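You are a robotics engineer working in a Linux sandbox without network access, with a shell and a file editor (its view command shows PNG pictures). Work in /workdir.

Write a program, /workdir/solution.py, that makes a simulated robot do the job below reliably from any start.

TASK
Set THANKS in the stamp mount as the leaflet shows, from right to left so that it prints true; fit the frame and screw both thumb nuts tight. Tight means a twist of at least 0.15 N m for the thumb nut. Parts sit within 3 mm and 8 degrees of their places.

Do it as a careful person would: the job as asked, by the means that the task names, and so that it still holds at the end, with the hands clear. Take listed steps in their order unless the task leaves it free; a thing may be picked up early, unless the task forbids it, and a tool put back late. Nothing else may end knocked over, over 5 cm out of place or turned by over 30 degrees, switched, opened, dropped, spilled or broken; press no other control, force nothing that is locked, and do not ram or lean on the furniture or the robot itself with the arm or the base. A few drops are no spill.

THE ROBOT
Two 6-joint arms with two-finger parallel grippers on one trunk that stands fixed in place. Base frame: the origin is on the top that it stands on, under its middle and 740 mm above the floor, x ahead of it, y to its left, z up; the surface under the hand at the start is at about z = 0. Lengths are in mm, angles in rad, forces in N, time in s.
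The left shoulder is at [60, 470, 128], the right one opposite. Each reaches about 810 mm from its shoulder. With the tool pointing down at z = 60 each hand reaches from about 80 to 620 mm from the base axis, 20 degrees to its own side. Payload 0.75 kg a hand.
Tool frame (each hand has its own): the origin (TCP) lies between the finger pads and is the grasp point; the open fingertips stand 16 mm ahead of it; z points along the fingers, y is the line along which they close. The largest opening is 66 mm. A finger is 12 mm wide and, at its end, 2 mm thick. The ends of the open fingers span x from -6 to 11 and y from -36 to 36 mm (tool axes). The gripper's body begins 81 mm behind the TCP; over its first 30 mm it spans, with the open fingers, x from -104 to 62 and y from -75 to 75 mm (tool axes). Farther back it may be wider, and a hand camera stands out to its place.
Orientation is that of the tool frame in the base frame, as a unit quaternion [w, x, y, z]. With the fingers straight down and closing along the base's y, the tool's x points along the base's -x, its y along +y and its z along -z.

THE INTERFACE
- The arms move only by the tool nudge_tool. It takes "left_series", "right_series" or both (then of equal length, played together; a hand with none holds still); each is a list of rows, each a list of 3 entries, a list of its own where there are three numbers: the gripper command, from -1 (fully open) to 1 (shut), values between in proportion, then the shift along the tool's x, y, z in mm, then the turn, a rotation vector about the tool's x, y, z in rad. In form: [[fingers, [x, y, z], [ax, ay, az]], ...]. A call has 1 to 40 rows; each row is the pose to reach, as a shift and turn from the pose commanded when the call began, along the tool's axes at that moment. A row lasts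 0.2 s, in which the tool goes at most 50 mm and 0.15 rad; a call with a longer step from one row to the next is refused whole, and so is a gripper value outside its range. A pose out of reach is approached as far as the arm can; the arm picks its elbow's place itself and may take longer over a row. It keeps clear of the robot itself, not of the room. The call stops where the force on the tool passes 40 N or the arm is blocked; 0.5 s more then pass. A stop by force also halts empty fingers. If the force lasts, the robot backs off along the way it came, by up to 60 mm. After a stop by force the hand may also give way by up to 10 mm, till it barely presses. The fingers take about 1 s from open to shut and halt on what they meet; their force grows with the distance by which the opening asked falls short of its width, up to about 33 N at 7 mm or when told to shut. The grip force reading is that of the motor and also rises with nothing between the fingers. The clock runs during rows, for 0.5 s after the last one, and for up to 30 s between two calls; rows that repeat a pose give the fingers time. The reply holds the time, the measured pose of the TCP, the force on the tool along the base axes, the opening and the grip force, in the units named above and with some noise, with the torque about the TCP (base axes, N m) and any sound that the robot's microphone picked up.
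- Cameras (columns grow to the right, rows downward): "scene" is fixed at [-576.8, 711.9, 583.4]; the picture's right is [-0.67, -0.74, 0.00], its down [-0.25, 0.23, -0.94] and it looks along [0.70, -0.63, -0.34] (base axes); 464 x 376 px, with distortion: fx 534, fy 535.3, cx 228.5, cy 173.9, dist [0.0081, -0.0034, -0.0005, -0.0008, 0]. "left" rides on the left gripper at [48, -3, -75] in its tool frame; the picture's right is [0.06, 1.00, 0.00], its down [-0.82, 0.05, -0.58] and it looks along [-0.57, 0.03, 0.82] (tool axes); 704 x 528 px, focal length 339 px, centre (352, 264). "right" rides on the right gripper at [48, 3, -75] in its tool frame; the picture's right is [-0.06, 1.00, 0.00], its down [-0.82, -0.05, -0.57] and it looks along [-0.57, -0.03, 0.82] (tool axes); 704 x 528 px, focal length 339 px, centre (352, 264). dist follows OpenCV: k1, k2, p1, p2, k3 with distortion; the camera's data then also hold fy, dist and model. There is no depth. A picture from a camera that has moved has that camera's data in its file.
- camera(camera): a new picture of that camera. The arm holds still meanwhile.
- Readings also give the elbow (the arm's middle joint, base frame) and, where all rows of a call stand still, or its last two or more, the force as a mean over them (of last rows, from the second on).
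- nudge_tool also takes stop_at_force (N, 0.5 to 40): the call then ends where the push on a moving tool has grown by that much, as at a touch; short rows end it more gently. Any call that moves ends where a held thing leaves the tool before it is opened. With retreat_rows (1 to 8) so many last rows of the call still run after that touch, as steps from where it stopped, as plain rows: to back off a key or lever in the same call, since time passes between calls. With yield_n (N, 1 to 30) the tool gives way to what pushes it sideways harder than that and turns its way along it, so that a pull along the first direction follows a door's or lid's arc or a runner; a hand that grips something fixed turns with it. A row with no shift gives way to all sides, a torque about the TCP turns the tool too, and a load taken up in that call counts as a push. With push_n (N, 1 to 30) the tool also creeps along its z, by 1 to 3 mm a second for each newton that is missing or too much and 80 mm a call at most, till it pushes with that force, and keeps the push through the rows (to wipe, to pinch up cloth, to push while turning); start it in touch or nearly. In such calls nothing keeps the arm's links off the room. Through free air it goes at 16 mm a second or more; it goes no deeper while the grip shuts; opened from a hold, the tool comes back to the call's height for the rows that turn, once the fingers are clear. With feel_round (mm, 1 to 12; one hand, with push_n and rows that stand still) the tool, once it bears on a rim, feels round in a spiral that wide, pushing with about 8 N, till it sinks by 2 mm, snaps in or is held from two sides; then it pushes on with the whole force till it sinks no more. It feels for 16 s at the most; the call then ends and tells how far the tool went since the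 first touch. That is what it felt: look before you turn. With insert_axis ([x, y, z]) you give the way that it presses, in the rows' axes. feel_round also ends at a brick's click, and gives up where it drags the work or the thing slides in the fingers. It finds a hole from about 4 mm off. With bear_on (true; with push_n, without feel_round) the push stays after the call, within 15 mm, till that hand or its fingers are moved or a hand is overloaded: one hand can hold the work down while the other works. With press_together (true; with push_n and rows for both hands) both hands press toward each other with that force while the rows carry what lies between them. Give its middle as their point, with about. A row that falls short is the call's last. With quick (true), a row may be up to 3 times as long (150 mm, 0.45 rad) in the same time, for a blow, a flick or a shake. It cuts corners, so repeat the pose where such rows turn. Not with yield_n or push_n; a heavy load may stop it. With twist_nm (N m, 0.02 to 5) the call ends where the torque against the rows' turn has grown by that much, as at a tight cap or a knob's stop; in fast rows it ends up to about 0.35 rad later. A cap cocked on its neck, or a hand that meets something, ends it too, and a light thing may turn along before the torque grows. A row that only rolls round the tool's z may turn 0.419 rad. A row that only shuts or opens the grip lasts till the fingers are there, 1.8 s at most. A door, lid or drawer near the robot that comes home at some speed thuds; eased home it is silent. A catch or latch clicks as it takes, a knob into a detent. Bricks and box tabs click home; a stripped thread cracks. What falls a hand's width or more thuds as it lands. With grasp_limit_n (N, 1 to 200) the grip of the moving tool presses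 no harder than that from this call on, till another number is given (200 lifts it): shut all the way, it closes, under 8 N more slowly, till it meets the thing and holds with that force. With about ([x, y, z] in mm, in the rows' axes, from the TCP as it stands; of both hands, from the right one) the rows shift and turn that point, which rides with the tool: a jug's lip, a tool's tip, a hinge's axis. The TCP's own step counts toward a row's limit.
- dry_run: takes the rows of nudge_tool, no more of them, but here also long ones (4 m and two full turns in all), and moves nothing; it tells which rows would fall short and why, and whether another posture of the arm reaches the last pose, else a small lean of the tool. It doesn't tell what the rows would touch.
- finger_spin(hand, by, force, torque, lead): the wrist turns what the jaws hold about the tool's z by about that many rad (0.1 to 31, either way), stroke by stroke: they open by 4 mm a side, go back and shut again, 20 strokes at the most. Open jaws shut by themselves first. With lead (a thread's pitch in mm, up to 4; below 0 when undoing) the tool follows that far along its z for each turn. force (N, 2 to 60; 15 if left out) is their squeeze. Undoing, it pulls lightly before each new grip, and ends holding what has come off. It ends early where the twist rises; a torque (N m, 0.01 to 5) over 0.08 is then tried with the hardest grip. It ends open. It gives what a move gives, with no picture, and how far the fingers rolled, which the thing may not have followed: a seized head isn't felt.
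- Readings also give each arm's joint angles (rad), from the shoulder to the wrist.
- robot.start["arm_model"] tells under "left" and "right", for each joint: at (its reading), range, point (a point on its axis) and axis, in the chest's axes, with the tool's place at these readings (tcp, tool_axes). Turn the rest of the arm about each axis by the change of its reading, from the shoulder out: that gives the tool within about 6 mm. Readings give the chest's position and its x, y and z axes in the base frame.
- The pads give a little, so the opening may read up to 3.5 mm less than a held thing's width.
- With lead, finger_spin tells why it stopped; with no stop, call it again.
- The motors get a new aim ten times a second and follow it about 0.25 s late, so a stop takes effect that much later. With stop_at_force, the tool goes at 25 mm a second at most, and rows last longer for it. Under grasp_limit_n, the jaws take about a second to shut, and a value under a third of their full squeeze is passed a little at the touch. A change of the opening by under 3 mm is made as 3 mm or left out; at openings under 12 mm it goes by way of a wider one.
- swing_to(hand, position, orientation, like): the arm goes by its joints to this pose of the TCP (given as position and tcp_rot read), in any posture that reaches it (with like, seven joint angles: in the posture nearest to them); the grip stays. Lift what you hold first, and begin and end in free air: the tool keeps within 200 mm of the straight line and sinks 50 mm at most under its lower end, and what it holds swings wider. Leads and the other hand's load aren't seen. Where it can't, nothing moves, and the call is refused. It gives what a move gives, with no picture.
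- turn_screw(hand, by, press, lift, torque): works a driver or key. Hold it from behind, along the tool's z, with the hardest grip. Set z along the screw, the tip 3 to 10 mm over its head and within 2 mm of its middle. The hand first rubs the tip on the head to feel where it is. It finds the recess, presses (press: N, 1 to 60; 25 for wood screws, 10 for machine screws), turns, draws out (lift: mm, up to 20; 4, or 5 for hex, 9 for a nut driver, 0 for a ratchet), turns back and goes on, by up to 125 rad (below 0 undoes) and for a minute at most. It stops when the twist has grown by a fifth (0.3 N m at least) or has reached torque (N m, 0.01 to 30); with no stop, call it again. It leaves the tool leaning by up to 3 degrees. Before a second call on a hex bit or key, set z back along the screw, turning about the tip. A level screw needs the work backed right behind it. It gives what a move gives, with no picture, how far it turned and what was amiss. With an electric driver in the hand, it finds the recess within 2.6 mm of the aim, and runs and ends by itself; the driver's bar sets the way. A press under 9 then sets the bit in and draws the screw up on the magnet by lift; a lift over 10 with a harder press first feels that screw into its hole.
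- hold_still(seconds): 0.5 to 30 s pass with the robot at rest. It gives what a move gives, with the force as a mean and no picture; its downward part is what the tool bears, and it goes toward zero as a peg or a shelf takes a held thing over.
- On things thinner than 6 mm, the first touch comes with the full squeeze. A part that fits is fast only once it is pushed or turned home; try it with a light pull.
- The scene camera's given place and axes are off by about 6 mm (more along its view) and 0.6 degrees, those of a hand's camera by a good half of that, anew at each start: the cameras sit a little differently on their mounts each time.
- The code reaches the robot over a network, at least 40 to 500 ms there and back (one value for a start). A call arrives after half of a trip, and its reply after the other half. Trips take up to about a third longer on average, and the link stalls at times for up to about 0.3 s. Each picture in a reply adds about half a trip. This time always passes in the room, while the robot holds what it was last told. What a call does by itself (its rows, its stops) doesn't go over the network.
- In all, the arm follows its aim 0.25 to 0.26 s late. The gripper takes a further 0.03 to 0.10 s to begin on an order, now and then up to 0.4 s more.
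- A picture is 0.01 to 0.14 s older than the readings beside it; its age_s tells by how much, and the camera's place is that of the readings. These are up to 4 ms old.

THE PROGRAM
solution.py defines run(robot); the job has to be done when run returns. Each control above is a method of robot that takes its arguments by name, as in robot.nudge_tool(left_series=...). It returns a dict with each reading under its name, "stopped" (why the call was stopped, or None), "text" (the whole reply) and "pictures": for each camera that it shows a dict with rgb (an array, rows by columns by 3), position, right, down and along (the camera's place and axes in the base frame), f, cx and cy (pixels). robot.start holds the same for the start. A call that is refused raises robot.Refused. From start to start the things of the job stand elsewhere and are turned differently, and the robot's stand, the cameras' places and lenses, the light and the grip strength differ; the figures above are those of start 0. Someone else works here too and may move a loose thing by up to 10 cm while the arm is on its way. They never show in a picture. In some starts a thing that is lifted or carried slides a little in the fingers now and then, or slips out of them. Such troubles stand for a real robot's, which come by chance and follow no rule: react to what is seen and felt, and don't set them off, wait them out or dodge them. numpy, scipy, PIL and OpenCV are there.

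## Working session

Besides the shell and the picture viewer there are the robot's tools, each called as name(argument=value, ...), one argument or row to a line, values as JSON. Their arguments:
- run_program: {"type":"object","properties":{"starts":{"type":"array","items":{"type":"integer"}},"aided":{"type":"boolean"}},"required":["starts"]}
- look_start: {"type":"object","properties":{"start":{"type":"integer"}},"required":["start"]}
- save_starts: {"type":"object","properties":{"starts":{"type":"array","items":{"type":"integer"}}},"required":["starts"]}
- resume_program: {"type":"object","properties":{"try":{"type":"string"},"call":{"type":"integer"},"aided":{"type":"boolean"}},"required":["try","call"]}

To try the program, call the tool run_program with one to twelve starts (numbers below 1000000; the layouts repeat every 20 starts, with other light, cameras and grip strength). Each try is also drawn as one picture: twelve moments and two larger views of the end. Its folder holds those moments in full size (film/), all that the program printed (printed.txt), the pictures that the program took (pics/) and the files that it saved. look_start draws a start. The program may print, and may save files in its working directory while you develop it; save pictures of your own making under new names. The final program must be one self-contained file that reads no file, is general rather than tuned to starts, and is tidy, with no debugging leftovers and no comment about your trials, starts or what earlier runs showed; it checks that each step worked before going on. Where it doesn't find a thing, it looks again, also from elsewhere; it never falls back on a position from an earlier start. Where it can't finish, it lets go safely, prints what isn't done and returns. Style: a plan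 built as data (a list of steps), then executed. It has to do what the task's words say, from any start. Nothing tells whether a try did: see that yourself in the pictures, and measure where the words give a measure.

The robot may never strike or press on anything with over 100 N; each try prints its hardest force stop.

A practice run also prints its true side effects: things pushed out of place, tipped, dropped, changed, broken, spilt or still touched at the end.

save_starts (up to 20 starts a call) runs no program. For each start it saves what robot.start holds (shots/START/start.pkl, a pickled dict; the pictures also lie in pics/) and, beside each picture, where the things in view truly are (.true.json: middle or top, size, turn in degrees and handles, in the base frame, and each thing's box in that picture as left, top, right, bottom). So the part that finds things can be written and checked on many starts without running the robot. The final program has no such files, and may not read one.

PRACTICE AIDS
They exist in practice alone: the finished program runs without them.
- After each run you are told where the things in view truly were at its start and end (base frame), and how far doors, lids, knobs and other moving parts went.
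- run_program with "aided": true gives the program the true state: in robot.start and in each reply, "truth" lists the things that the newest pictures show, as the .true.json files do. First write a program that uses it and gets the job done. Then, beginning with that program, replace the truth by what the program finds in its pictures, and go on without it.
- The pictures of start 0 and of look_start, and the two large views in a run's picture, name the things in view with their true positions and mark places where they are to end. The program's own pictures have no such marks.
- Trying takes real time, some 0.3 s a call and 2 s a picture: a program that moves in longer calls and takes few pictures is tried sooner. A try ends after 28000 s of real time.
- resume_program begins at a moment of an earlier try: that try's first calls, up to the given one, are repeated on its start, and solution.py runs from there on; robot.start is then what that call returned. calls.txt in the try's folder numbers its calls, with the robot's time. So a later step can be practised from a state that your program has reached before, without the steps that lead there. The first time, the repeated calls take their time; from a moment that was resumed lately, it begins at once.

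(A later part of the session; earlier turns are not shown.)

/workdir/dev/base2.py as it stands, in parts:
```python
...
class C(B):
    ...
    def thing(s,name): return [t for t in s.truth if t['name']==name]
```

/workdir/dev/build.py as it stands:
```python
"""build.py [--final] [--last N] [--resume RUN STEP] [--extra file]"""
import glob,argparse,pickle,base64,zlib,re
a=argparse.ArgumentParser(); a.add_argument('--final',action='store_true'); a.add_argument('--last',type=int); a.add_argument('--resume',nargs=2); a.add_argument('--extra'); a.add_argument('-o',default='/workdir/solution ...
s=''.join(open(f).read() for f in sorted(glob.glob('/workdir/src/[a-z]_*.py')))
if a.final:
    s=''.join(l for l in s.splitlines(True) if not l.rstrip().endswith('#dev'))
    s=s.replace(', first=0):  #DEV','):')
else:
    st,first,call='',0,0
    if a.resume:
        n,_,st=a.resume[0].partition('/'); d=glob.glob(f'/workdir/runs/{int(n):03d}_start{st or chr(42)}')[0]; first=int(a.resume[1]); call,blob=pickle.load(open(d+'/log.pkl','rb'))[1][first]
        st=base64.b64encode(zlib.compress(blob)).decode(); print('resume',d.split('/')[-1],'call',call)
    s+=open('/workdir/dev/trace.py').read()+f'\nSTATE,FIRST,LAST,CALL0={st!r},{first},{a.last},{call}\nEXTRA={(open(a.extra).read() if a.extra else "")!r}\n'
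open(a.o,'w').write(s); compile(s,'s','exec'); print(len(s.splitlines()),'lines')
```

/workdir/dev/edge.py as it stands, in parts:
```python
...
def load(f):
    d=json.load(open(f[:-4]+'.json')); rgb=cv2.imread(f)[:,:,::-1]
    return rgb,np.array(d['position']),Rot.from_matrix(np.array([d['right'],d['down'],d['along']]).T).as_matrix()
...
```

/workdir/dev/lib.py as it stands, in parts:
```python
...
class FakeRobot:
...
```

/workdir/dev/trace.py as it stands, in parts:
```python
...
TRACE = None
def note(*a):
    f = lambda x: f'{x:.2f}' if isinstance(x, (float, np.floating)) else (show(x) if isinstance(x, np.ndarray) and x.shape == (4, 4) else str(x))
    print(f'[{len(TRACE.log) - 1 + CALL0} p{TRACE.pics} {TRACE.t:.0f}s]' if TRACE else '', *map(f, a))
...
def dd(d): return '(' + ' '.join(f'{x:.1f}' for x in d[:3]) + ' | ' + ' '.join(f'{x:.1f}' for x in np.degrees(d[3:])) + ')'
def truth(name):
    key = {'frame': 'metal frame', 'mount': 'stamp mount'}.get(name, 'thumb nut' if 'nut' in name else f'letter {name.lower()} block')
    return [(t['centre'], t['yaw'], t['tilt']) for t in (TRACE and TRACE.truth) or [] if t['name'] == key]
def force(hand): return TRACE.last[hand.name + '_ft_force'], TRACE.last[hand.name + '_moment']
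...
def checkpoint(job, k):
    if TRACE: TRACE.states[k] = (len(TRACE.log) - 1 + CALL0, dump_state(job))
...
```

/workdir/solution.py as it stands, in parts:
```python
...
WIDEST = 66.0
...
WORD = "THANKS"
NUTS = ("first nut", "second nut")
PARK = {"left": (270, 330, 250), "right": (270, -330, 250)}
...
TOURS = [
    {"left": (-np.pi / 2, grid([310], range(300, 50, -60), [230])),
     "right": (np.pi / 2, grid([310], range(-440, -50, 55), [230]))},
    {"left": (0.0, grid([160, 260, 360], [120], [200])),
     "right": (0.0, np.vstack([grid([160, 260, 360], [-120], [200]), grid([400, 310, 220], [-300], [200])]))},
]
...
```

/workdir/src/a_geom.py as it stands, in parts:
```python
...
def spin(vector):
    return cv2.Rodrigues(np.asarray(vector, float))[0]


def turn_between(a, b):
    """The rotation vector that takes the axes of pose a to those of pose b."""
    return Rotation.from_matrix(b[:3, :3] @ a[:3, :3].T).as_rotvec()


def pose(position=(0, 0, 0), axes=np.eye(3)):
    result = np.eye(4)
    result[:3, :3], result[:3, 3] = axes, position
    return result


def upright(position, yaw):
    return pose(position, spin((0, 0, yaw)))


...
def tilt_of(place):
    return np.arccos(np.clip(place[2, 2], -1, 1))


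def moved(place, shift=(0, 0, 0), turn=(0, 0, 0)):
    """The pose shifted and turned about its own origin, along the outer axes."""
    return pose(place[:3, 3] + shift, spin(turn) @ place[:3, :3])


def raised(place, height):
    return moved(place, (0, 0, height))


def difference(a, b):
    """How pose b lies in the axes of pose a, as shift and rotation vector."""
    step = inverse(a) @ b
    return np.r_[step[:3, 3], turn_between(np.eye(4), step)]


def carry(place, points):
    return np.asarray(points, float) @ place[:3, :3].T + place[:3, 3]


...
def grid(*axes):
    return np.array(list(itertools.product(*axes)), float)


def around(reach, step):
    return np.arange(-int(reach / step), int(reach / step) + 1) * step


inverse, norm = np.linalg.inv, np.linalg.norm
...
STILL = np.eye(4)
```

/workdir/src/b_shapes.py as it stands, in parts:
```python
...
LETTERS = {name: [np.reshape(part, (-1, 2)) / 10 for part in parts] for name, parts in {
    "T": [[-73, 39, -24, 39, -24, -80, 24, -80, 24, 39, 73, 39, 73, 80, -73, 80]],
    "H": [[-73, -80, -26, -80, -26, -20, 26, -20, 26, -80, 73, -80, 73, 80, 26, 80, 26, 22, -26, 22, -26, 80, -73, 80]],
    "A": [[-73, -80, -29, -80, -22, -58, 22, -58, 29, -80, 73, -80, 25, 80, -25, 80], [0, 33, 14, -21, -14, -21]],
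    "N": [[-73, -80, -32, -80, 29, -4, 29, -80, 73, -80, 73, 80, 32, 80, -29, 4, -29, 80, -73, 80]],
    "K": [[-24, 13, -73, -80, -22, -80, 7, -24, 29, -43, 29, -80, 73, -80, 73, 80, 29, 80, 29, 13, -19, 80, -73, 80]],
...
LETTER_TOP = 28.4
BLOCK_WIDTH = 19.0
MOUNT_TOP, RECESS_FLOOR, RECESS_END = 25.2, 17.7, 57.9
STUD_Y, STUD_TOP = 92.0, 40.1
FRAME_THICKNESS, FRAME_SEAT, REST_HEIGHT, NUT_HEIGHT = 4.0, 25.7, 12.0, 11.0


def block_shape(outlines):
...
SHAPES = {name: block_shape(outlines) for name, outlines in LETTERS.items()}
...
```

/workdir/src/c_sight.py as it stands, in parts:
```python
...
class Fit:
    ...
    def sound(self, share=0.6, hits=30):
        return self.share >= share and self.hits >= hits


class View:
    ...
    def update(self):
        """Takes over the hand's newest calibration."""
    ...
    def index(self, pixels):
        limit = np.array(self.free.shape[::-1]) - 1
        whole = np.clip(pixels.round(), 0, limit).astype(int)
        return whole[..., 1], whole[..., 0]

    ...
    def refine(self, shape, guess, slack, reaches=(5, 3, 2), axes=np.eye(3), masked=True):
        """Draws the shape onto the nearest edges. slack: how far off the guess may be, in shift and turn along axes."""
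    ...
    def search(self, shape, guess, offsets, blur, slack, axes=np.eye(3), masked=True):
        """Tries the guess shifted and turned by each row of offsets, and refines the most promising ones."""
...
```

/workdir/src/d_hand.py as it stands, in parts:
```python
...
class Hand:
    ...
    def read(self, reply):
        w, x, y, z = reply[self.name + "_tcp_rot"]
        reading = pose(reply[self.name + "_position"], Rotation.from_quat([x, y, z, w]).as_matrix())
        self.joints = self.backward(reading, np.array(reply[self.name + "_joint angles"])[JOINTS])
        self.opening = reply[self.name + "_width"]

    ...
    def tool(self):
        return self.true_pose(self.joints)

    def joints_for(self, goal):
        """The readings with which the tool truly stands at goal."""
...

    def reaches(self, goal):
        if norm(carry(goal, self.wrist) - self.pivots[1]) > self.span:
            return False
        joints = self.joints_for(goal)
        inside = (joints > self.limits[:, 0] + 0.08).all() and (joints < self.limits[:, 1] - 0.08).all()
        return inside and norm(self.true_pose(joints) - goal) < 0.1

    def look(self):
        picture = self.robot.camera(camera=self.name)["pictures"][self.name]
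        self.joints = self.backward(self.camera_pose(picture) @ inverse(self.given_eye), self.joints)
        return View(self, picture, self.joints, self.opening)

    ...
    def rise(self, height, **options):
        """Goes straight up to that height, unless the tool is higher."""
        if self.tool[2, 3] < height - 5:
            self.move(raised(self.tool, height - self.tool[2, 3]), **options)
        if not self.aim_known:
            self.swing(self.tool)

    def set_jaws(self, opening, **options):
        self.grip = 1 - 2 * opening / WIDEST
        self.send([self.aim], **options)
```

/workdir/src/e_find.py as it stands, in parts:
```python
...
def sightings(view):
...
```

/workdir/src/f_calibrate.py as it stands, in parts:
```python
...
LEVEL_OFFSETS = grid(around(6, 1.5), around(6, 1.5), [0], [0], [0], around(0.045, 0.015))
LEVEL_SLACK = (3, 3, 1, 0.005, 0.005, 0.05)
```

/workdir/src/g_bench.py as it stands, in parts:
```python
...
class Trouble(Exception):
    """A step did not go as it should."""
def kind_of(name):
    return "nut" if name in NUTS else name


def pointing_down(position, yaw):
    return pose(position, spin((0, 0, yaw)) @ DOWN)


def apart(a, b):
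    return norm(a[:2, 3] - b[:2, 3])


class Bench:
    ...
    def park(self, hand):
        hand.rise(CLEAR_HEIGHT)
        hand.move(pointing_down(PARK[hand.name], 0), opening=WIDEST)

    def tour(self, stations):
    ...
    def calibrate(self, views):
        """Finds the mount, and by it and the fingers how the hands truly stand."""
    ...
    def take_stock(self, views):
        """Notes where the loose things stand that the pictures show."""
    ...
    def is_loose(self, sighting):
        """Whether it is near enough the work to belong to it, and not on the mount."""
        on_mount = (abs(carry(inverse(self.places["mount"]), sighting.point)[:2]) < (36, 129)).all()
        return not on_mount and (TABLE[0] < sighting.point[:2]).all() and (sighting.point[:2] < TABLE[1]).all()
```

```bash
cd /workdir && cat > src/h_plan.py <<'E'


# ---------------------------------------------------------------- choosing grasps

class Grip:
    """How a kind of thing is taken: where the fingertips touch it, its width there, and the jaws' opening before."""

    def __init__(self, height, offset, width, opening, yaws):
        self.width, self.opening = width, opening
        self.touch = np.array([offset, 0, 16])
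        leans = grid((0, -0.06, 0.06, -0.11, 0.11, -0.16, 0.16), (0, -0.08, 0.08, -0.16, 0.16, -0.26, 0.26))
        self.grasps = sorted(((12 * abs(roll) + 4 * abs(pitch),
                               pointing_down((0, 0, height), yaw) @ pose(axes=spin((roll, pitch, 0))) @ pose(-self.touch))
                              for yaw in yaws for roll, pitch in leans), key=lambda grasp: grasp[0])


GRIPS = dict.fromkeys(LETTERS, Grip(12, 3.4, 22, 33, (0, np.pi)))
GRIPS.update(frame=Grip(-0.3, 3.4, 42, 54, (-np.pi / 2, np.pi / 2)), nut=Grip(3.8, 1.0, 26, 37, np.arange(12) * np.pi / 6))
# What each thing takes up, as upright prisms: middle in y, half length in x and y, rounding beyond that, top.
BULK = dict.fromkeys(LETTERS, [(0, 9.5, 15, 0, 8), (0, 9.5, 11, 0, LETTER_TOP)])
BULK.update(nut=[(0, 0, 0, 13, NUT_HEIGHT)], frame=[(0, 21, 106, 0, FRAME_THICKNESS)],
            rest=[(0, 8, 80, 0, REST_HEIGHT), (-66, 28, 7, 0, REST_HEIGHT), (66, 28, 7, 0, REST_HEIGHT)],
            mount=[(0, 40, 133, 0, 9.4), (0, 25, 108, 0, MOUNT_TOP), (-STUD_Y, 0, 0, 3, STUD_TOP), (STUD_Y, 0, 0, 3, STUD_TOP)],
            pole=[(0, 0, 0, 53, 42), (0, 0, 0, 46, 68), (0, 0, 0, 32, 108), (0, 0, 0, 22, 160)])
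RELAY_COST = 1.2


def hand_points(opening):
    """Points on the outside of the fingers and of the gripper's body, in the tool's axes."""
    side, across, up = grid((-1, 1), (0, 0.5, 1), (0, 4, 8, 12, 17, 24, 32, 42, 54)).T
    fingers = np.c_[-1.5 - 0.37 * up + across * (9.8 + 0.57 * up), side * (opening / 2 + 2.5 + 0.55 * up), 16 - up]
    rim = [(62, 0), (62, 40), (30, 75), (0, 75), (-35, 75), (-70, 55), (-104, 35), (-104, 0)]
    return np.vstack([fingers, [(x, side * y, z) for x, y in rim for side in (-1, 1) for z in (-81, -111)]])


def gaps(points, name, place):
    """How far each point is from the thing."""
    y, half_x, half_y, rounding, top = np.array(BULK[kind_of(name)], float).T
    local = carry(inverse(place), points)[:, None]
    beyond = np.stack([abs(local[..., 0]) - half_x, abs(local[..., 1] - y) - half_y])
    beside = norm(np.maximum(beyond, 0), axis=0) + np.minimum(beyond.max(0), 0) - rounding
    return np.maximum(beside, local[..., 2] - top).min(1)


def at_height(place, z):
    return raised(place, z - place[2, 3])


class Move:
    """A way to take a thing: the hand, its pose in the thing's axes, and where it can put the thing, if at its goal."""

    def __init__(self, cost, hand, grasp, seat):
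        self.cost, self.hand, self.grasp, self.seat = cost, hand, grasp, seat


class Planner(Bench):
    def seats(self, name):
        """The places, in the mount's axes, at which the thing may end."""
        if name == "frame":
            return [upright((0, 0, FRAME_SEAT), yaw) for yaw in (0, np.pi)]
        if name in NUTS:
            y = STUD_Y * (2 * NUTS.index(name) - 1)
            return [upright((0, y, FRAME_SEAT + FRAME_THICKNESS), yaw) for yaw in np.arange(12) * np.pi / 6]
        y = (WORD.index(name) + 0.5) * BLOCK_WIDTH - RECESS_END
        return [upright((0, y, RECESS_FLOOR), -np.pi / 2)]

    def crowding(self, name, tool):
        """A cost that grows as the open hand comes near anything but the named thing."""
        points = carry(tool, hand_points(GRIPS[kind_of(name)].opening))
        room = min(gaps(points, other, place).min() for other, place in self.places.items() if other != name)
        leaflet_foot = max(self.places["mount"][0, 3] + 150, carry(tool, (0, 0, 16))[0] + 36)
        room = min(room, ((leaflet_foot + points[:, 2] / 2 - points[:, 0]) / 1.12).min() - 4)
        return 0.02 * max(0, 15 - room) + 0.3 * max(0, 4 - room) + 0.5 * max(0, -room)

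    @staticmethod
    def serves(hand, tool):
        return hand.reaches(tool) and hand.reaches(at_height(tool, CLEAR_HEIGHT))

    def seat_for(self, name, hand, grasp):
        """A seat to which the hand can bring the thing in that grasp."""
        if name in NUTS and grasp[2, 2] > -0.999:
            return None
        mount = self.places["mount"]
        for seat in sorted(self.seats(name), key=lambda seat: abs(hand.joints_for(mount @ seat @ grasp)[5]) if name != WORD else 0):
            if self.serves(hand, mount @ seat @ grasp):
                return seat
        return None

    def choose(self, name, place, worst=np.inf):
        """The cheapest way to take the thing from that place."""
        best = Move(worst, None, None, None)
        for lean_cost, grasp in GRIPS[kind_of(name)].grasps:
            if lean_cost >= best.cost:
                break
            cost = None
            for hand in reversed(self.hands):
                if hand.may_reach(place @ grasp):
                    cost = lean_cost + self.crowding(name, place @ grasp) if cost is None else cost
                    if cost < best.cost and self.serves(hand, place @ grasp):
                        seat = self.seat_for(name, hand, grasp)
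                        total = cost + (RELAY_COST if seat is None else 0)
                        if total < best.cost:
                            best = Move(total, hand, grasp, seat)
        return best

    def relay_place(self, name, hand, grasp):
        """A free place on the table that the hand reaches, and from which the thing can be brought to its seat."""
        spots = grid(np.arange(120, 420, 12), np.arange(-160, 160, 12), [0])
        room = np.min([gaps(spots, other, place) for other, place in self.places.items() if other != name], axis=0)
        far = [norm(spots[:, :2] - each.pivots[0, :2], axis=1) for each in self.hands]
        own = far[self.hands.index(hand)]
        badness = np.maximum(far[1] - 545, 0) + np.maximum(own - 555, 0) + 3 * np.maximum(45 - room, 0)
        best = (np.inf, None)
        for k in np.argsort(badness + 0.01 * norm(spots - hand.tool[:3, 3], axis=1))[:60:4]:
            for yaw in np.arange(12) * np.pi / 6:
                place = upright(spots[k], yaw)
                cost = 0.01 * badness[k] + self.crowding(name, place @ grasp) + 0.01 * tilt_of(inverse(hand.tool) @ place @ grasp)
                if room[k] > 24 and cost < best[0] and self.serves(hand, place @ grasp):
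                    onward = self.choose(name, place, min(best[0] - cost, RELAY_COST))
                    if onward.seat is not None:
                        best = (cost + onward.cost, place)
            if best[0] < 0.2:
                break
        if best[1] is None:
            raise Trouble(f"there is no free place to hand {name} over")
        return best[1]
E
python3 - <<'E'
p='/workdir/src/d_hand.py'; s=open(p).read()
s=s.replace('''    def reaches(self, goal):
        if norm(carry(goal, self.wrist) - self.pivots[1]) > self.span:
            return False
''','''    def may_reach(self, goal):
        return norm(carry(goal, self.wrist) - self.pivots[1]) < self.span

    def reaches(self, goal):
        if not self.may_reach(goal):
            return False
''')
open(p,'w').write(s)
p='/workdir/src/h_plan.py'; s=open(p).read()
s=s.replace('''        for seat in sorted(self.seats(name), key=lambda seat: abs(hand.joints_for(mount @ seat @ grasp)[5]) if name != WORD else 0):
            if self.serves(hand, mount @ seat @ grasp):
                return seat
        return None
''','''        seats = [seat for seat in self.seats(name) if hand.may_reach(at_height(mount @ seat @ grasp, CLEAR_HEIGHT))]
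        seats.sort(key=lambda seat: abs(hand.joints_for(mount @ seat @ grasp)[5]))
        return next((seat for seat in seats if self.serves(hand, mount @ seat @ grasp)), None)
''')
s=s.replace(" + 0.01 * tilt_of(inverse(hand.tool) @ place @ grasp)","")
open(p,'w').write(s)
E
cat > src/z_run.py <<'E'
class Job(Planner):
    pass
E
cat > dev/t_plan.py <<'E'
exec(open('/workdir/dev/lib.py').read())
import sys,time
def layout(s):
    T={}
    for c in ['left','right','scene']:
        for t in json.load(open(f'shots/{s}/pics/000_{c}.true.json'))['things']: T[(t['name'],tuple(t['centre']))]=t
    P={'pole':STILL}
    for t in T.values():
        n=t['name']; y=np.radians(t['yaw']); c=t['centre']
        if 'block' in n: P[n[7].upper()]=upright((*c[:2],0),y)
        if n=='thumb nut': P[NUTS[NUTS[0] in P]]=upright((*c[:2],0),0)
        if n=='metal frame': P['frame']=upright((*c[:2],12),y+np.pi/2); P['rest']=raised(P['frame'],-12)
        if n=='stamp mount': P['mount']=upright((*c[:2],0),0)
    if 'mount' not in P:
        P['mount']=upright({8:(285,-120,0),17:(335,-170,0)}.get(s,(335,-70,0)),0)
    return P
if __name__=='__main__':
  for s in range(20):
    job=Job(FakeRobot(pickle.load(open(f'shots/{s}/start.pkl','rb')))); job.places=layout(s); out=[]; t0=time.time()
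    for name in (*WORD,'frame',*NUTS):
        if name not in job.places: continue
        m=job.choose(name,job.places[name]); d=lambda m:f"{m.hand.name[0]}{m.cost:.1f}"+(f"[{np.degrees(m.grasp[2,1]):.0f},{np.degrees(m.grasp[2,0]):.0f}]" if m.grasp[2,2]>-.999 else '')
        o=f'{name[:5]}:{d(m)}'
        if m.seat is None:
            try:
                p=job.relay_place(name,m.hand,m.grasp); m=job.choose(name,p); o+=f'>({p[0,3]:.0f},{p[1,3]:.0f}){d(m)}'
            except Trouble as e: o+='>NONE'; m.seat=job.seats(name)[0]
        job.places[name]=job.places['mount']@m.seat; out.append(o)
    print(s,f'{time.time()-t0:.0f}s',' '.join(out))
E
python3 dev/t_plan.py
```

```text
0 1s T:r0.0 H:r0.8[0,-9] A:r1.0[0,-15] N:r0.8[0,-9] K:l0.3[0,-5] S:r0.0 frame:r0.0 first:r0.0 secon:r0.0
1 4s T:r0.0 H:r0.0 A:r0.2 N:r0.0 K:l0.0 S:r0.9[0,9] frame:r0.0 first:l1.2>(132,68)r0.0 secon:r0.0
2 4s T:l1.2>(240,44)r0.0 H:r0.2 A:r0.0 N:r0.0 K:l0.5[0,5] S:l0.0 frame:r0.0 first:r0.0 secon:r1.5[0,-5]>(240,8)r0.0
3 1s T:l1.2>(144,68)r0.0 H:r0.0 A:r0.7[0,-9] N:r0.0 K:r0.5[0,-5] S:r0.0 frame:r0.0 first:r0.0 secon:r0.0
4 4s T:r0.0 H:r0.0 A:r0.0 N:r0.4[0,5] K:r0.0 S:r1.0[0,15] frame:r0.0 first:l1.2>(192,56)r0.0 secon:r0.0
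5 1s T:r0.0 H:r0.0 A:r1.0[0,-15] N:r0.0 K:l0.6[0,9] S:r0.0 frame:r0.0 first:r0.0 secon:r0.0
6 1s T:r1.0[0,-15] H:r0.6[0,9] A:r0.7[0,-9] N:r0.0 K:r0.0 S:r0.0 frame:r0.0 first:r0.0 secon:r0.0
7 2s T:l1.3>(168,56)r0.0 H:r0.0 A:l1.0[0,-15] N:r0.1 K:r0.2 S:r0.0 frame:r0.0 first:l2.2[0,15]>(168,56)r0.0 secon:r0.0
8 1s T:r0.0 H:r0.2 A:r0.0 N:r0.0 K:r0.0 S:r0.0 frame:r0.0 first:r0.1 secon:r0.0
9 3s T:r0.2 H:r0.0 A:l1.0[0,-15] N:r0.0 K:l0.3[0,5] S:r0.1 frame:r0.0 first:l1.2>(192,56)r0.0 secon:r0.0
10 3s T:r0.0 H:r0.0 A:l1.0[0,15] N:r0.0 K:r0.0 frame:r0.0 first:l1.2>(240,44)r0.0 secon:r0.0
11 3s T:r0.5[0,-5] H:r0.2 A:l1.0[0,-15] N:r0.0 K:r0.0 S:r0.0 frame:r0.0 first:l1.2>(216,44)r0.0 secon:r0.0
12 1s T:r0.0 H:r1.0[0,15] A:l2.2[0,-9]>(312,8)r0.0 N:r0.0 K:r0.0 S:r0.2 frame:r0.0 first:r0.0 secon:r0.0
13 4s T:l1.2>(192,56)r0.0 H:l1.2>(192,56)r0.0 A:l1.0[0,-15] N:r0.0 K:r0.1 S:r0.0 frame:r0.0 first:l1.2>(240,44)r0.0 secon:r0.0
14 1s T:l1.2>(240,44)r0.0 H:r0.0 A:r0.3[0,5] N:r0.0 K:r0.0 S:r0.1 frame:r0.0 first:r0.0 secon:r0.0
15 1s T:l1.2>(228,56)r0.0 H:r0.0 A:l1.2>(228,56)r0.0 N:r0.1 K:r0.1 S:r0.0 frame:r0.0 first:r0.0 secon:r0.0
16 2s T:r0.0 H:r0.0 A:l1.0[0,-15] N:r0.0 K:l0.3[0,-5] S:r0.0 frame:r0.0 first:l1.2>(180,8)r0.0 secon:r0.0
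17 3s T:r0.0 H:r0.0 A:r0.0 N:r0.0 K:r0.0 S:r0.0 frame:r0.0 first:l1.2>(240,44)r0.0 secon:r0.0
18 3s T:r0.0 H:r0.0 A:l1.2>(180,56)r0.0 N:r0.1 K:l0.3[0,-5] S:r0.8[0,-9] frame:r0.0 first:l1.2>(204,44)r0.0 secon:r0.0
19 1s T:r0.0 H:r0.0 A:l1.0[0,-15] N:r0.0 K:l0.3[0,-5] S:r0.3[0,5] frame:r0.0 first:r0.0 secon:r0.0
```

```bash
cd /workdir && python3 - <<'E'
p='/workdir/src/h_plan.py'; s=open(p).read()
s=s.replace('''            y = STUD_Y * (2 * NUTS.index(name) - 1)
            return [upright((0, y, FRAME_SEAT + FRAME_THICKNESS), yaw) for yaw in np.arange(12) * np.pi / 6]
''','''            seats = [upright((0, y, NUT_SEAT), yaw) for y in (-STUD_Y, STUD_Y) for yaw in np.arange(12) * np.pi / 6]
            taken = [self.places[other] for other in self.fitted if other in NUTS and other != name]
            return [seat for seat in seats if all(apart(self.places["mount"] @ seat, nut) > 20 for nut in taken)]
''')
open(p,'w').write(s)
p='/workdir/src/b_shapes.py'; s=open(p).read()
s=s.replace("4.0, 25.7, 12.0, 11.0\n","4.0, 25.7, 12.0, 11.0\nNUT_SEAT = FRAME_SEAT + FRAME_THICKNESS\n")
open(p,'w').write(s)
E
cat > src/i_carry.py <<'E'


# ---------------------------------------------------------------- taking, carrying and putting down

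class Load:
    """The thing in a hand, and the tool's pose in that thing's axes."""

    def __init__(self, name, hand, grasp):
        self.name, self.hand, self.grasp = name, hand, grasp

    @property
    def place(self):
        return self.hand.tool @ inverse(self.grasp)

    def move(self, *places, **options):
        return self.hand.move(*(place @ self.grasp for place in places), **options)

    def settle(self, place, **options):
        return self.hand.settle(place @ self.grasp, **options)


class Carrier(Planner):
    def travel(self, hand, goal, **options):
        """Goes to goal over the top of everything, once the other hand is out of the way."""
        for other in self.hands:
            if other is not hand and norm(other.tool[:3, 3] - PARK[other.name]) > 30:
                self.park(other)
        hand.rise(CLEAR_HEIGHT, speed=120)
        hand.move(at_height(goal, max(CLEAR_HEIGHT, goal[2, 3])), **options)

    def spot(self, name, view):
        """Fits the loose thing in a picture taken near it. Tells whether it is there."""
        kind, known = kind_of(name), self.places[name]
        if name == "frame":
            fit = view.search(SHAPES[kind], known, LEVEL_OFFSETS, 2.0, LEVEL_SLACK)
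            if fit.sound(0.7, 100):
                self.places[name] = fit.place
            note('spot', name, fit.place, fit.hits, fit.share, truth(name))  #dev
            return fit.sound(0.7, 100)
        twins = [place for other, place in self.places.items() if other != name and kind_of(other) == kind]
        found = [s for s in sightings(view) if s.kind == kind and s.scores[kind] > SURE[name in NUTS] and self.is_loose(s)
                 and all(apart(s.places[kind], twin) > 15 for twin in twins)]
        for sighting in sorted(found, key=lambda s: apart(s.places[kind], known)):
            fit = view.refine(SHAPES[kind], sighting.places[kind], (3, 3, 1, 0.008, 0.008, 0.001 if name in NUTS else 0.1))
            note('spot', name, fit.place, fit.hits, fit.share, sighting.scores[kind], truth(name))  #dev
            if fit.sound(0.5):
                self.places[name] = fit.place
                return True
        return False

    def approach(self, name):
        """Brings a hand over the thing and sees it there."""
        for _ in range(5):
            if name not in self.places:
                self.look_for(name)
            known = self.places[name]
            move = self.choose(name, known)
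            if move.hand is None:
                raise Trouble(f"no hand reaches {name}")
            note('approach', name, move.hand.name, move.cost, known @ move.grasp, 'direct' if move.seat is not None else 'relay')  #dev
            self.travel(move.hand, known @ move.grasp, opening=WIDEST)
            move.hand.move(raised(known @ move.grasp, 42), speed=120)
            if not self.spot(name, move.hand.look()):
                del self.places[name]
                continue
            self.places[name] = alike(name, self.places[name], known)
            if apart(known, self.places[name]) < 9 and norm(turn_between(known, self.places[name])) < 0.2:
                return move
        raise Trouble(f"{name} does not show where it was seen")

    def look_for(self, name):
        for stations in TOURS:
            self.take_stock(self.tour(stations))
            if name in self.places:
                return
        raise Trouble(f"{name} is not to be found")

    def take(self, name, move):
        hand, grip = move.hand, GRIPS[kind_of(name)]
        goal = self.places[name] @ move.grasp
        hand.move(raised(goal, 24), speed=80, opening=grip.opening)
        hand.settle(goal, speed=50, within=(1.3, 2.0, 1.2))
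        load = Load(name, hand, inverse(self.places[name]) @ hand.tool)
        error = difference(goal, hand.tool)
        if (abs(error[:3]) < 3.2).all():
            hand.set_jaws(0)
        note('take', name, dd(error), hand.opening, TRACE.last[hand.name + '_grasp_force'])  #dev
        if not self.holds(load):
            hand.set_jaws(grip.opening)
            hand.rise(CLEAR_HEIGHT, speed=100)
            raise Trouble(f"the grasp on {name} missed")
        return load

    @staticmethod
    def holds(load):
        return -4.5 < load.hand.opening - GRIPS[kind_of(load.name)].width < 1.5

    def inspect_load(self, load):
        """Sees how the thing lies in the fingers."""
        view, shape, touch = load.hand.look(), SHAPES[kind_of(load.name)], GRIPS[kind_of(load.name)].touch
        guess, axes = load.place, view.tool[:3, :3]
        slack = (3, 1.5, 1.5, 0.04, 0.08, 0.04) if load.name not in NUTS else (3, 1.5, 0.7, 0.02, 0.04, 0.002)
        offsets = grid(around(6, 1), around(3, 1), around(4, 2), [0], around(0.1, 0.1), [0])
        fit = view.search(shape, guess, offsets, 2.0, slack, axes)
        note('held', load.name, dd(difference(guess, fit.place)), fit.hits, fit.share, fit.place, truth(load.name), load.hand.opening)  #dev
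        if not self.holds(load) or not fit.sound(0.5):
            raise Trouble(f"{load.name} is not in the fingers as it should be")
        load.grasp = inverse(fit.place) @ view.tool
        view.covers = [(shape, fit.place)]
        return view

    def see_mount(self, view):
        """The mount's place as this picture shows it."""
        guess = self.places["mount"]
        view.covers += [(SHAPES[kind_of(name)], self.places[name]) for name in self.fitted]
        offsets = grid(around(4, 0.8), around(4, 0.8), around(1.5, 1.5), [0], [0], [0])
        fit = view.search(SHAPES["body"], guess, offsets, 1.5, (2, 2, 1.5, 0.006, 0.006, 0.01))
        note('mount', dd(difference(guess, fit.place)), fit.hits, fit.share)  #dev
        if not fit.sound(0.5, 25):
            raise Trouble("the mount does not show where it was")
        return fit.place

    def let_go(self, load):
        load.hand.set_jaws(GRIPS[kind_of(load.name)].opening - 2)
        load.hand.rise(CLEAR_HEIGHT, speed=80)

    def hand_over(self, load):
        """Puts the thing down where it can be taken better."""
        place = self.relay_place(load.name, load.hand, load.grasp)
        note('relay', place)  #dev
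        self.travel(load.hand, place @ load.grasp)
        load.move(raised(place, 32), speed=100)
        self.inspect_load(load)
        load.move(raised(place, -1.5), speed=50)
        self.places[load.name] = at_height(load.place, 0)
        self.let_go(load)


def alike(name, place, other):
    """The same place, turned as near to other as the thing's symmetry allows."""
    if name in NUTS:
        return pose(place[:3, 3], other[:3, :3])
    turned = place @ upright((0, 0, 0), np.pi)
    if name in ("H", "N", "S", "frame") and place[:3, 0] @ other[:3, 0] < 0:
        return turned
    return place
E
cat > src/j_fit.py <<'E'


# ---------------------------------------------------------------- fitting the parts

class Job(Carrier):
    def fit(self, name):
        for _ in range(3):
            move = self.approach(name)
            load = self.take(name, move)
            if move.seat is not None:
                break
            self.hand_over(load)
        {"frame": self.set_frame, "nut": self.set_nut}.get(kind_of(name), self.set_block)(load, move.seat)
        self.fitted.append(name)

    def set_block(self, load, seat):
        hand = load.hand
        mount = self.places["mount"]
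        aside = lambda y, z: mount @ moved(seat, (0, y, z))
        self.travel(hand, aside(2.5, 0) @ load.grasp)
        load.move(aside(2.5, 36), speed=100)
        mount = self.see_mount(self.inspect_load(load))
        load.settle(aside(2.5, 32), within=(1.5, 1.5, 2), speed=60)
        load.move(aside(2.5, 13), speed=50)
        mount = self.see_mount(self.inspect_load(load))
        y = 0.6 if load.name == WORD[-1] else 2.0
        load.settle(aside(y, 11), within=(0.7, 0.5, 1.5), speed=40, tries=8)
        rel = lambda t: note(t, dd(difference(pose((mount @ seat)[:3, 3], mount[:3, :3]), load.place @ upright((0, 0, 0), np.pi / 2))), force(hand), truth(load.name))  #dev
        rel('above')  #dev
        load.move(aside(y, -3), speed=20)
        rel('down')  #dev
        for dx in (1.5, -1.5, 3, -3):
            if (inverse(mount @ seat) @ load.place)[2, 3] < 2:
                break
            load.move(moved(aside(y, -1), (dx, 0, 0)), speed=10, pressing=True)
            rel(f'wiggle {dx}')  #dev
        load.move(aside(-3, -1.5), speed=12, pressing=True)
        rel('slid')  #dev
        self.see_mount(self.inspect_load(load))
        rel('seen')  #dev
        load.move(aside(-1, -0.5), speed=12, pressing=True)
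        self.places[load.name] = self.places["mount"] @ seat
        self.let_go(load)
        view = hand.look()
        mount = self.see_mount(view)
        fit = view.refine(SHAPES[load.name], mount @ seat, (3, 3, 2, 0.05, 0.05, 0.05))
        note('SET', load.name, dd(difference(mount @ seat, fit.place)), fit.hits, fit.share, truth(load.name), truth('mount'))  #dev

    def set_frame(self, load, seat):
        hand = load.hand
        mount = self.places["mount"]
        above = lambda z: mount @ raised(seat, z)
        self.travel(hand, above(0) @ load.grasp)
        load.move(above(32), speed=80)
        mount = self.see_mount(self.inspect_load(load))
        load.settle(above(24), within=(0.8, 0.8, 1.5), speed=40)
        mount = self.see_mount(self.inspect_load(load))
        load.settle(above(23), within=(0.7, 0.6, 1.5), speed=40, tries=8)
        rel = lambda t: note(t, dd(difference(mount @ seat, load.place)), force(hand), truth(load.name))  #dev
        rel('above')  #dev
        load.move(above(-2), speed=20)
        rel('down')  #dev
        self.see_mount(self.inspect_load(load))
        rel('seen')  #dev
        self.places[load.name] = self.places["mount"] @ seat
        self.let_go(load)
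        view = hand.look()
        mount = self.see_mount(view)
        fit = view.refine(SHAPES[load.name], mount @ seat, (3, 3, 2, 0.05, 0.05, 0.05))
        note('SET', load.name, dd(difference(mount @ seat, fit.place)), fit.hits, fit.share, truth(load.name), truth('mount'))  #dev

    def set_nut(self, load, seat):
        raise Trouble("not written")

    def survey(self):
        views = self.tour(TOURS[0])
        self.calibrate(views)
        self.take_stock(views)

    def execute(self, plan, first=0):  #DEV
        for step, *arguments in plan:
            checkpoint(self, first); first += 1; note('==== STEP', first - 1, step, *arguments)  #dev
            getattr(self, step)(*arguments)
        checkpoint(self, first)  #dev
E
cat > src/z_run.py <<'E'


PLAN = [("survey",), *(("fit", letter) for letter in WORD), ("fit", "frame"), *(("fit", nut) for nut in NUTS)]


def run(robot):
    Job(robot).execute(PLAN)
E
python3 dev/build.py --last 8
```

```text
1275 lines
```

run_program(
  starts=[8],
  aided=true,
)

```text
start 8: the program ran to its end; ended at 233 s after 137 calls; force stops 0; side effects: none; picture: runs/010_start8/film.png
truly, at the start (base frame, mm): letter t block middle [97.0, -237.0, 14.0], turned 42.0 degrees; letter h block middle [477.0, -344.0, 14.0], turned 96.0 degrees; letter a block middle [253.0, 62.0, 14.0], turned 20.0 degrees; letter n block middle [151.0, -349.0, 14.0], turned 124.0 degrees; letter k block middle [366.0, -76.0, 14.0], turned 159.0 degrees; letter s block middle [282.0, -325.0, 14.0], turned -29.0 degrees; metal frame middle [176.0, -133.0, 14.0], turned -92.0 degrees; thumb nut middle [75.0, -76.0, 6.0], turned 138.0 degrees; thumb nut middle [398.0, -346.0, 6.0], turned 121.0 degrees; blue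 ribbon spool middle [392.0, 490.0, 42.0], turned 0.0 degrees; red ribbon spool middle [392.0, 438.0, 42.0], turned 0.0 degrees; green ribbon spool middle [392.0, 542.0, 42.0], turned 0.0 degrees; yellow ribbon spool middle [392.0, 386.0, 42.0], turned 0.0 degrees; leaflet middle [569.0, 490.0, 133.0], turned -90.0 degrees; orange ribbon spool middle [392.0, 594.0, 42.0], turned 0.0 degrees; spool rest middle [392.0, 490.0, 18.0], turned -90.0 degrees
truly, at the end (base frame, mm): letter t block middle [289.0, -166.0, 31.0], turned 92.0 degrees; letter h block middle [286.0, -150.0, 50.0], turned -90.0 degrees; letter a block middle [285.0, -134.0, 32.0], turned -90.0 degrees; letter n block middle [151.0, -349.0, 14.0], turned 124.0 degrees; letter k block middle [366.0, -76.0, 14.0], turned 159.0 degrees; letter s block middle [282.0, -325.0, 14.0], turned -29.0 degrees; metal frame middle [176.0, -133.0, 14.0], turned -92.0 degrees; thumb nut middle [75.0, -76.0, 6.0], turned 138.0 degrees; thumb nut middle [398.0, -346.0, 6.0], turned 121.0 degrees; frame rest middle [176.0, -133.0, 6.0], turned -92.0 degrees; yellow ribbon spool middle [392.0, 386.0, 42.0], turned 0.0 degrees; red ribbon spool middle [392.0, 438.0, 42.0], turned 0.0 degrees; stamp mount middle [286.0, -121.0, 20.0], turned -90.0 degrees; dispenser cradle middle [285.0, 490.0, 29.0], turned -90.0 degrees; blue ribbon spool middle [392.0, 490.0, 42.0], turned 0.0 degrees; spool rest middle [392.0, 490.0, 18.0], turned -90.0 degrees
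 p27 207s] mount (-0.5 1.1 -0.1 | 0.2 0.5 0.1) 104 0.92
[120 p27 207s] seen (1.0 -2.5 0.2 | -2.1 -0.8 0.2) ([6.2, 10.1, -1.1], [-0.2, 0.12, 0.02]) [([285.0, -136.0, 33.0], -90.0, 3)]
[124 p28 213s] mount (-0.9 -6.8 0.4 | 0.2 0.2 0.0) 162 0.80
[124 p28 213s] SET A (0.9 1.0 -0.7 | 2.8 -1.9 0.3) 63 0.48 [([285.0, -134.0, 32.0], -90.0, 0)] [([286.0, -121.0, 20.0], -90.0, 0)]
[124 p28 213s] ==== STEP 4 fit N
[124 p28 213s] approach N right 0.00 <152.2 -347.9 28.0 y125.0 t0.0,0.0> direct
[127 p28 222s] REPLY nudge_tool None ["right hand out of reach, approached as far as the arm can: row 1 (row 1: the arm would meet the robot's body; short by 8.0 mm and 0.017 rad)"]
[128 p29 222s] spot N <153.4 -348.8 0.3 y123.4 t0.2,-0.2> 145 0.81 0.99 [([151.0, -349.0, 14.0], 124.0, 0)]
[129 p29 224s] REPLY nudge_tool None ["right hand out of reach, approached as far as the arm can: row 1 (row 1: the arm would meet the robot's body; short by 5.0 mm and 0.0 rad)"]
[130 p29 226s] REPLY nudge_tool None ["right hand out of reach, approached as far as the arm can: row 5 (row 5: the arm would meet the robot's body; short by 8.0 mm and 0.0 rad)"]
[131 p29 227s] REPLY nudge_tool None ["right hand out of reach, approached as far as the arm can: row 1 (row 1: the arm would meet the robot's body; short by 4.0 mm and 0.0 rad)"]
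[132 p29 228s] REPLY nudge_tool None ["right hand out of reach, approached as far as the arm can: row 1 (row 1: the arm would meet the robot's body; short by 4.0 mm and 0.0 rad)"]
[133 p29 229s] REPLY nudge_tool None ["right hand out of reach, approached as far as the arm can: row 2 (row 2: the arm would meet the robot's body; short by 9.0 mm and 0.017 rad)"]
[134 p29 230s] REPLY nudge_tool None ["right hand out of reach, approached as far as the arm can: row 1 (row 1: the arm would meet the robot's body; short by 4.0 mm and 0.0 rad)"]
[134 p29 230s] settle off (1.0 0.8 -34.6 | 0.6 0.1 -0.7)
[134 p29 230s] take N (1.0 0.8 -34.6 | 0.6 0.1 -0.7) 32.80 0.10
Traceback (most recent call last):
  File "solution.py", line 1267, in run
    else: job.execute(PLAN[FIRST:LAST], FIRST)
          ~~~~~~~~~~~^^^^^^^^^^^^^^^^^^^^^^^^^
  File "solution.py", line 1210, in execute
    getattr(self, step)(*arguments)
    ~~~~~~~~~~~~~~~~~~~^^^^^^^^^^^^
  File "solution.py", line 1136, in fit
    load = self.take(name, move)
  File "solution.py", line 1072, in take
    raise Trouble(f"the grasp on {name} missed")
<run_path>.Trouble: the grasp on N missed

[137 p29 233s] END cpu 25.20
```

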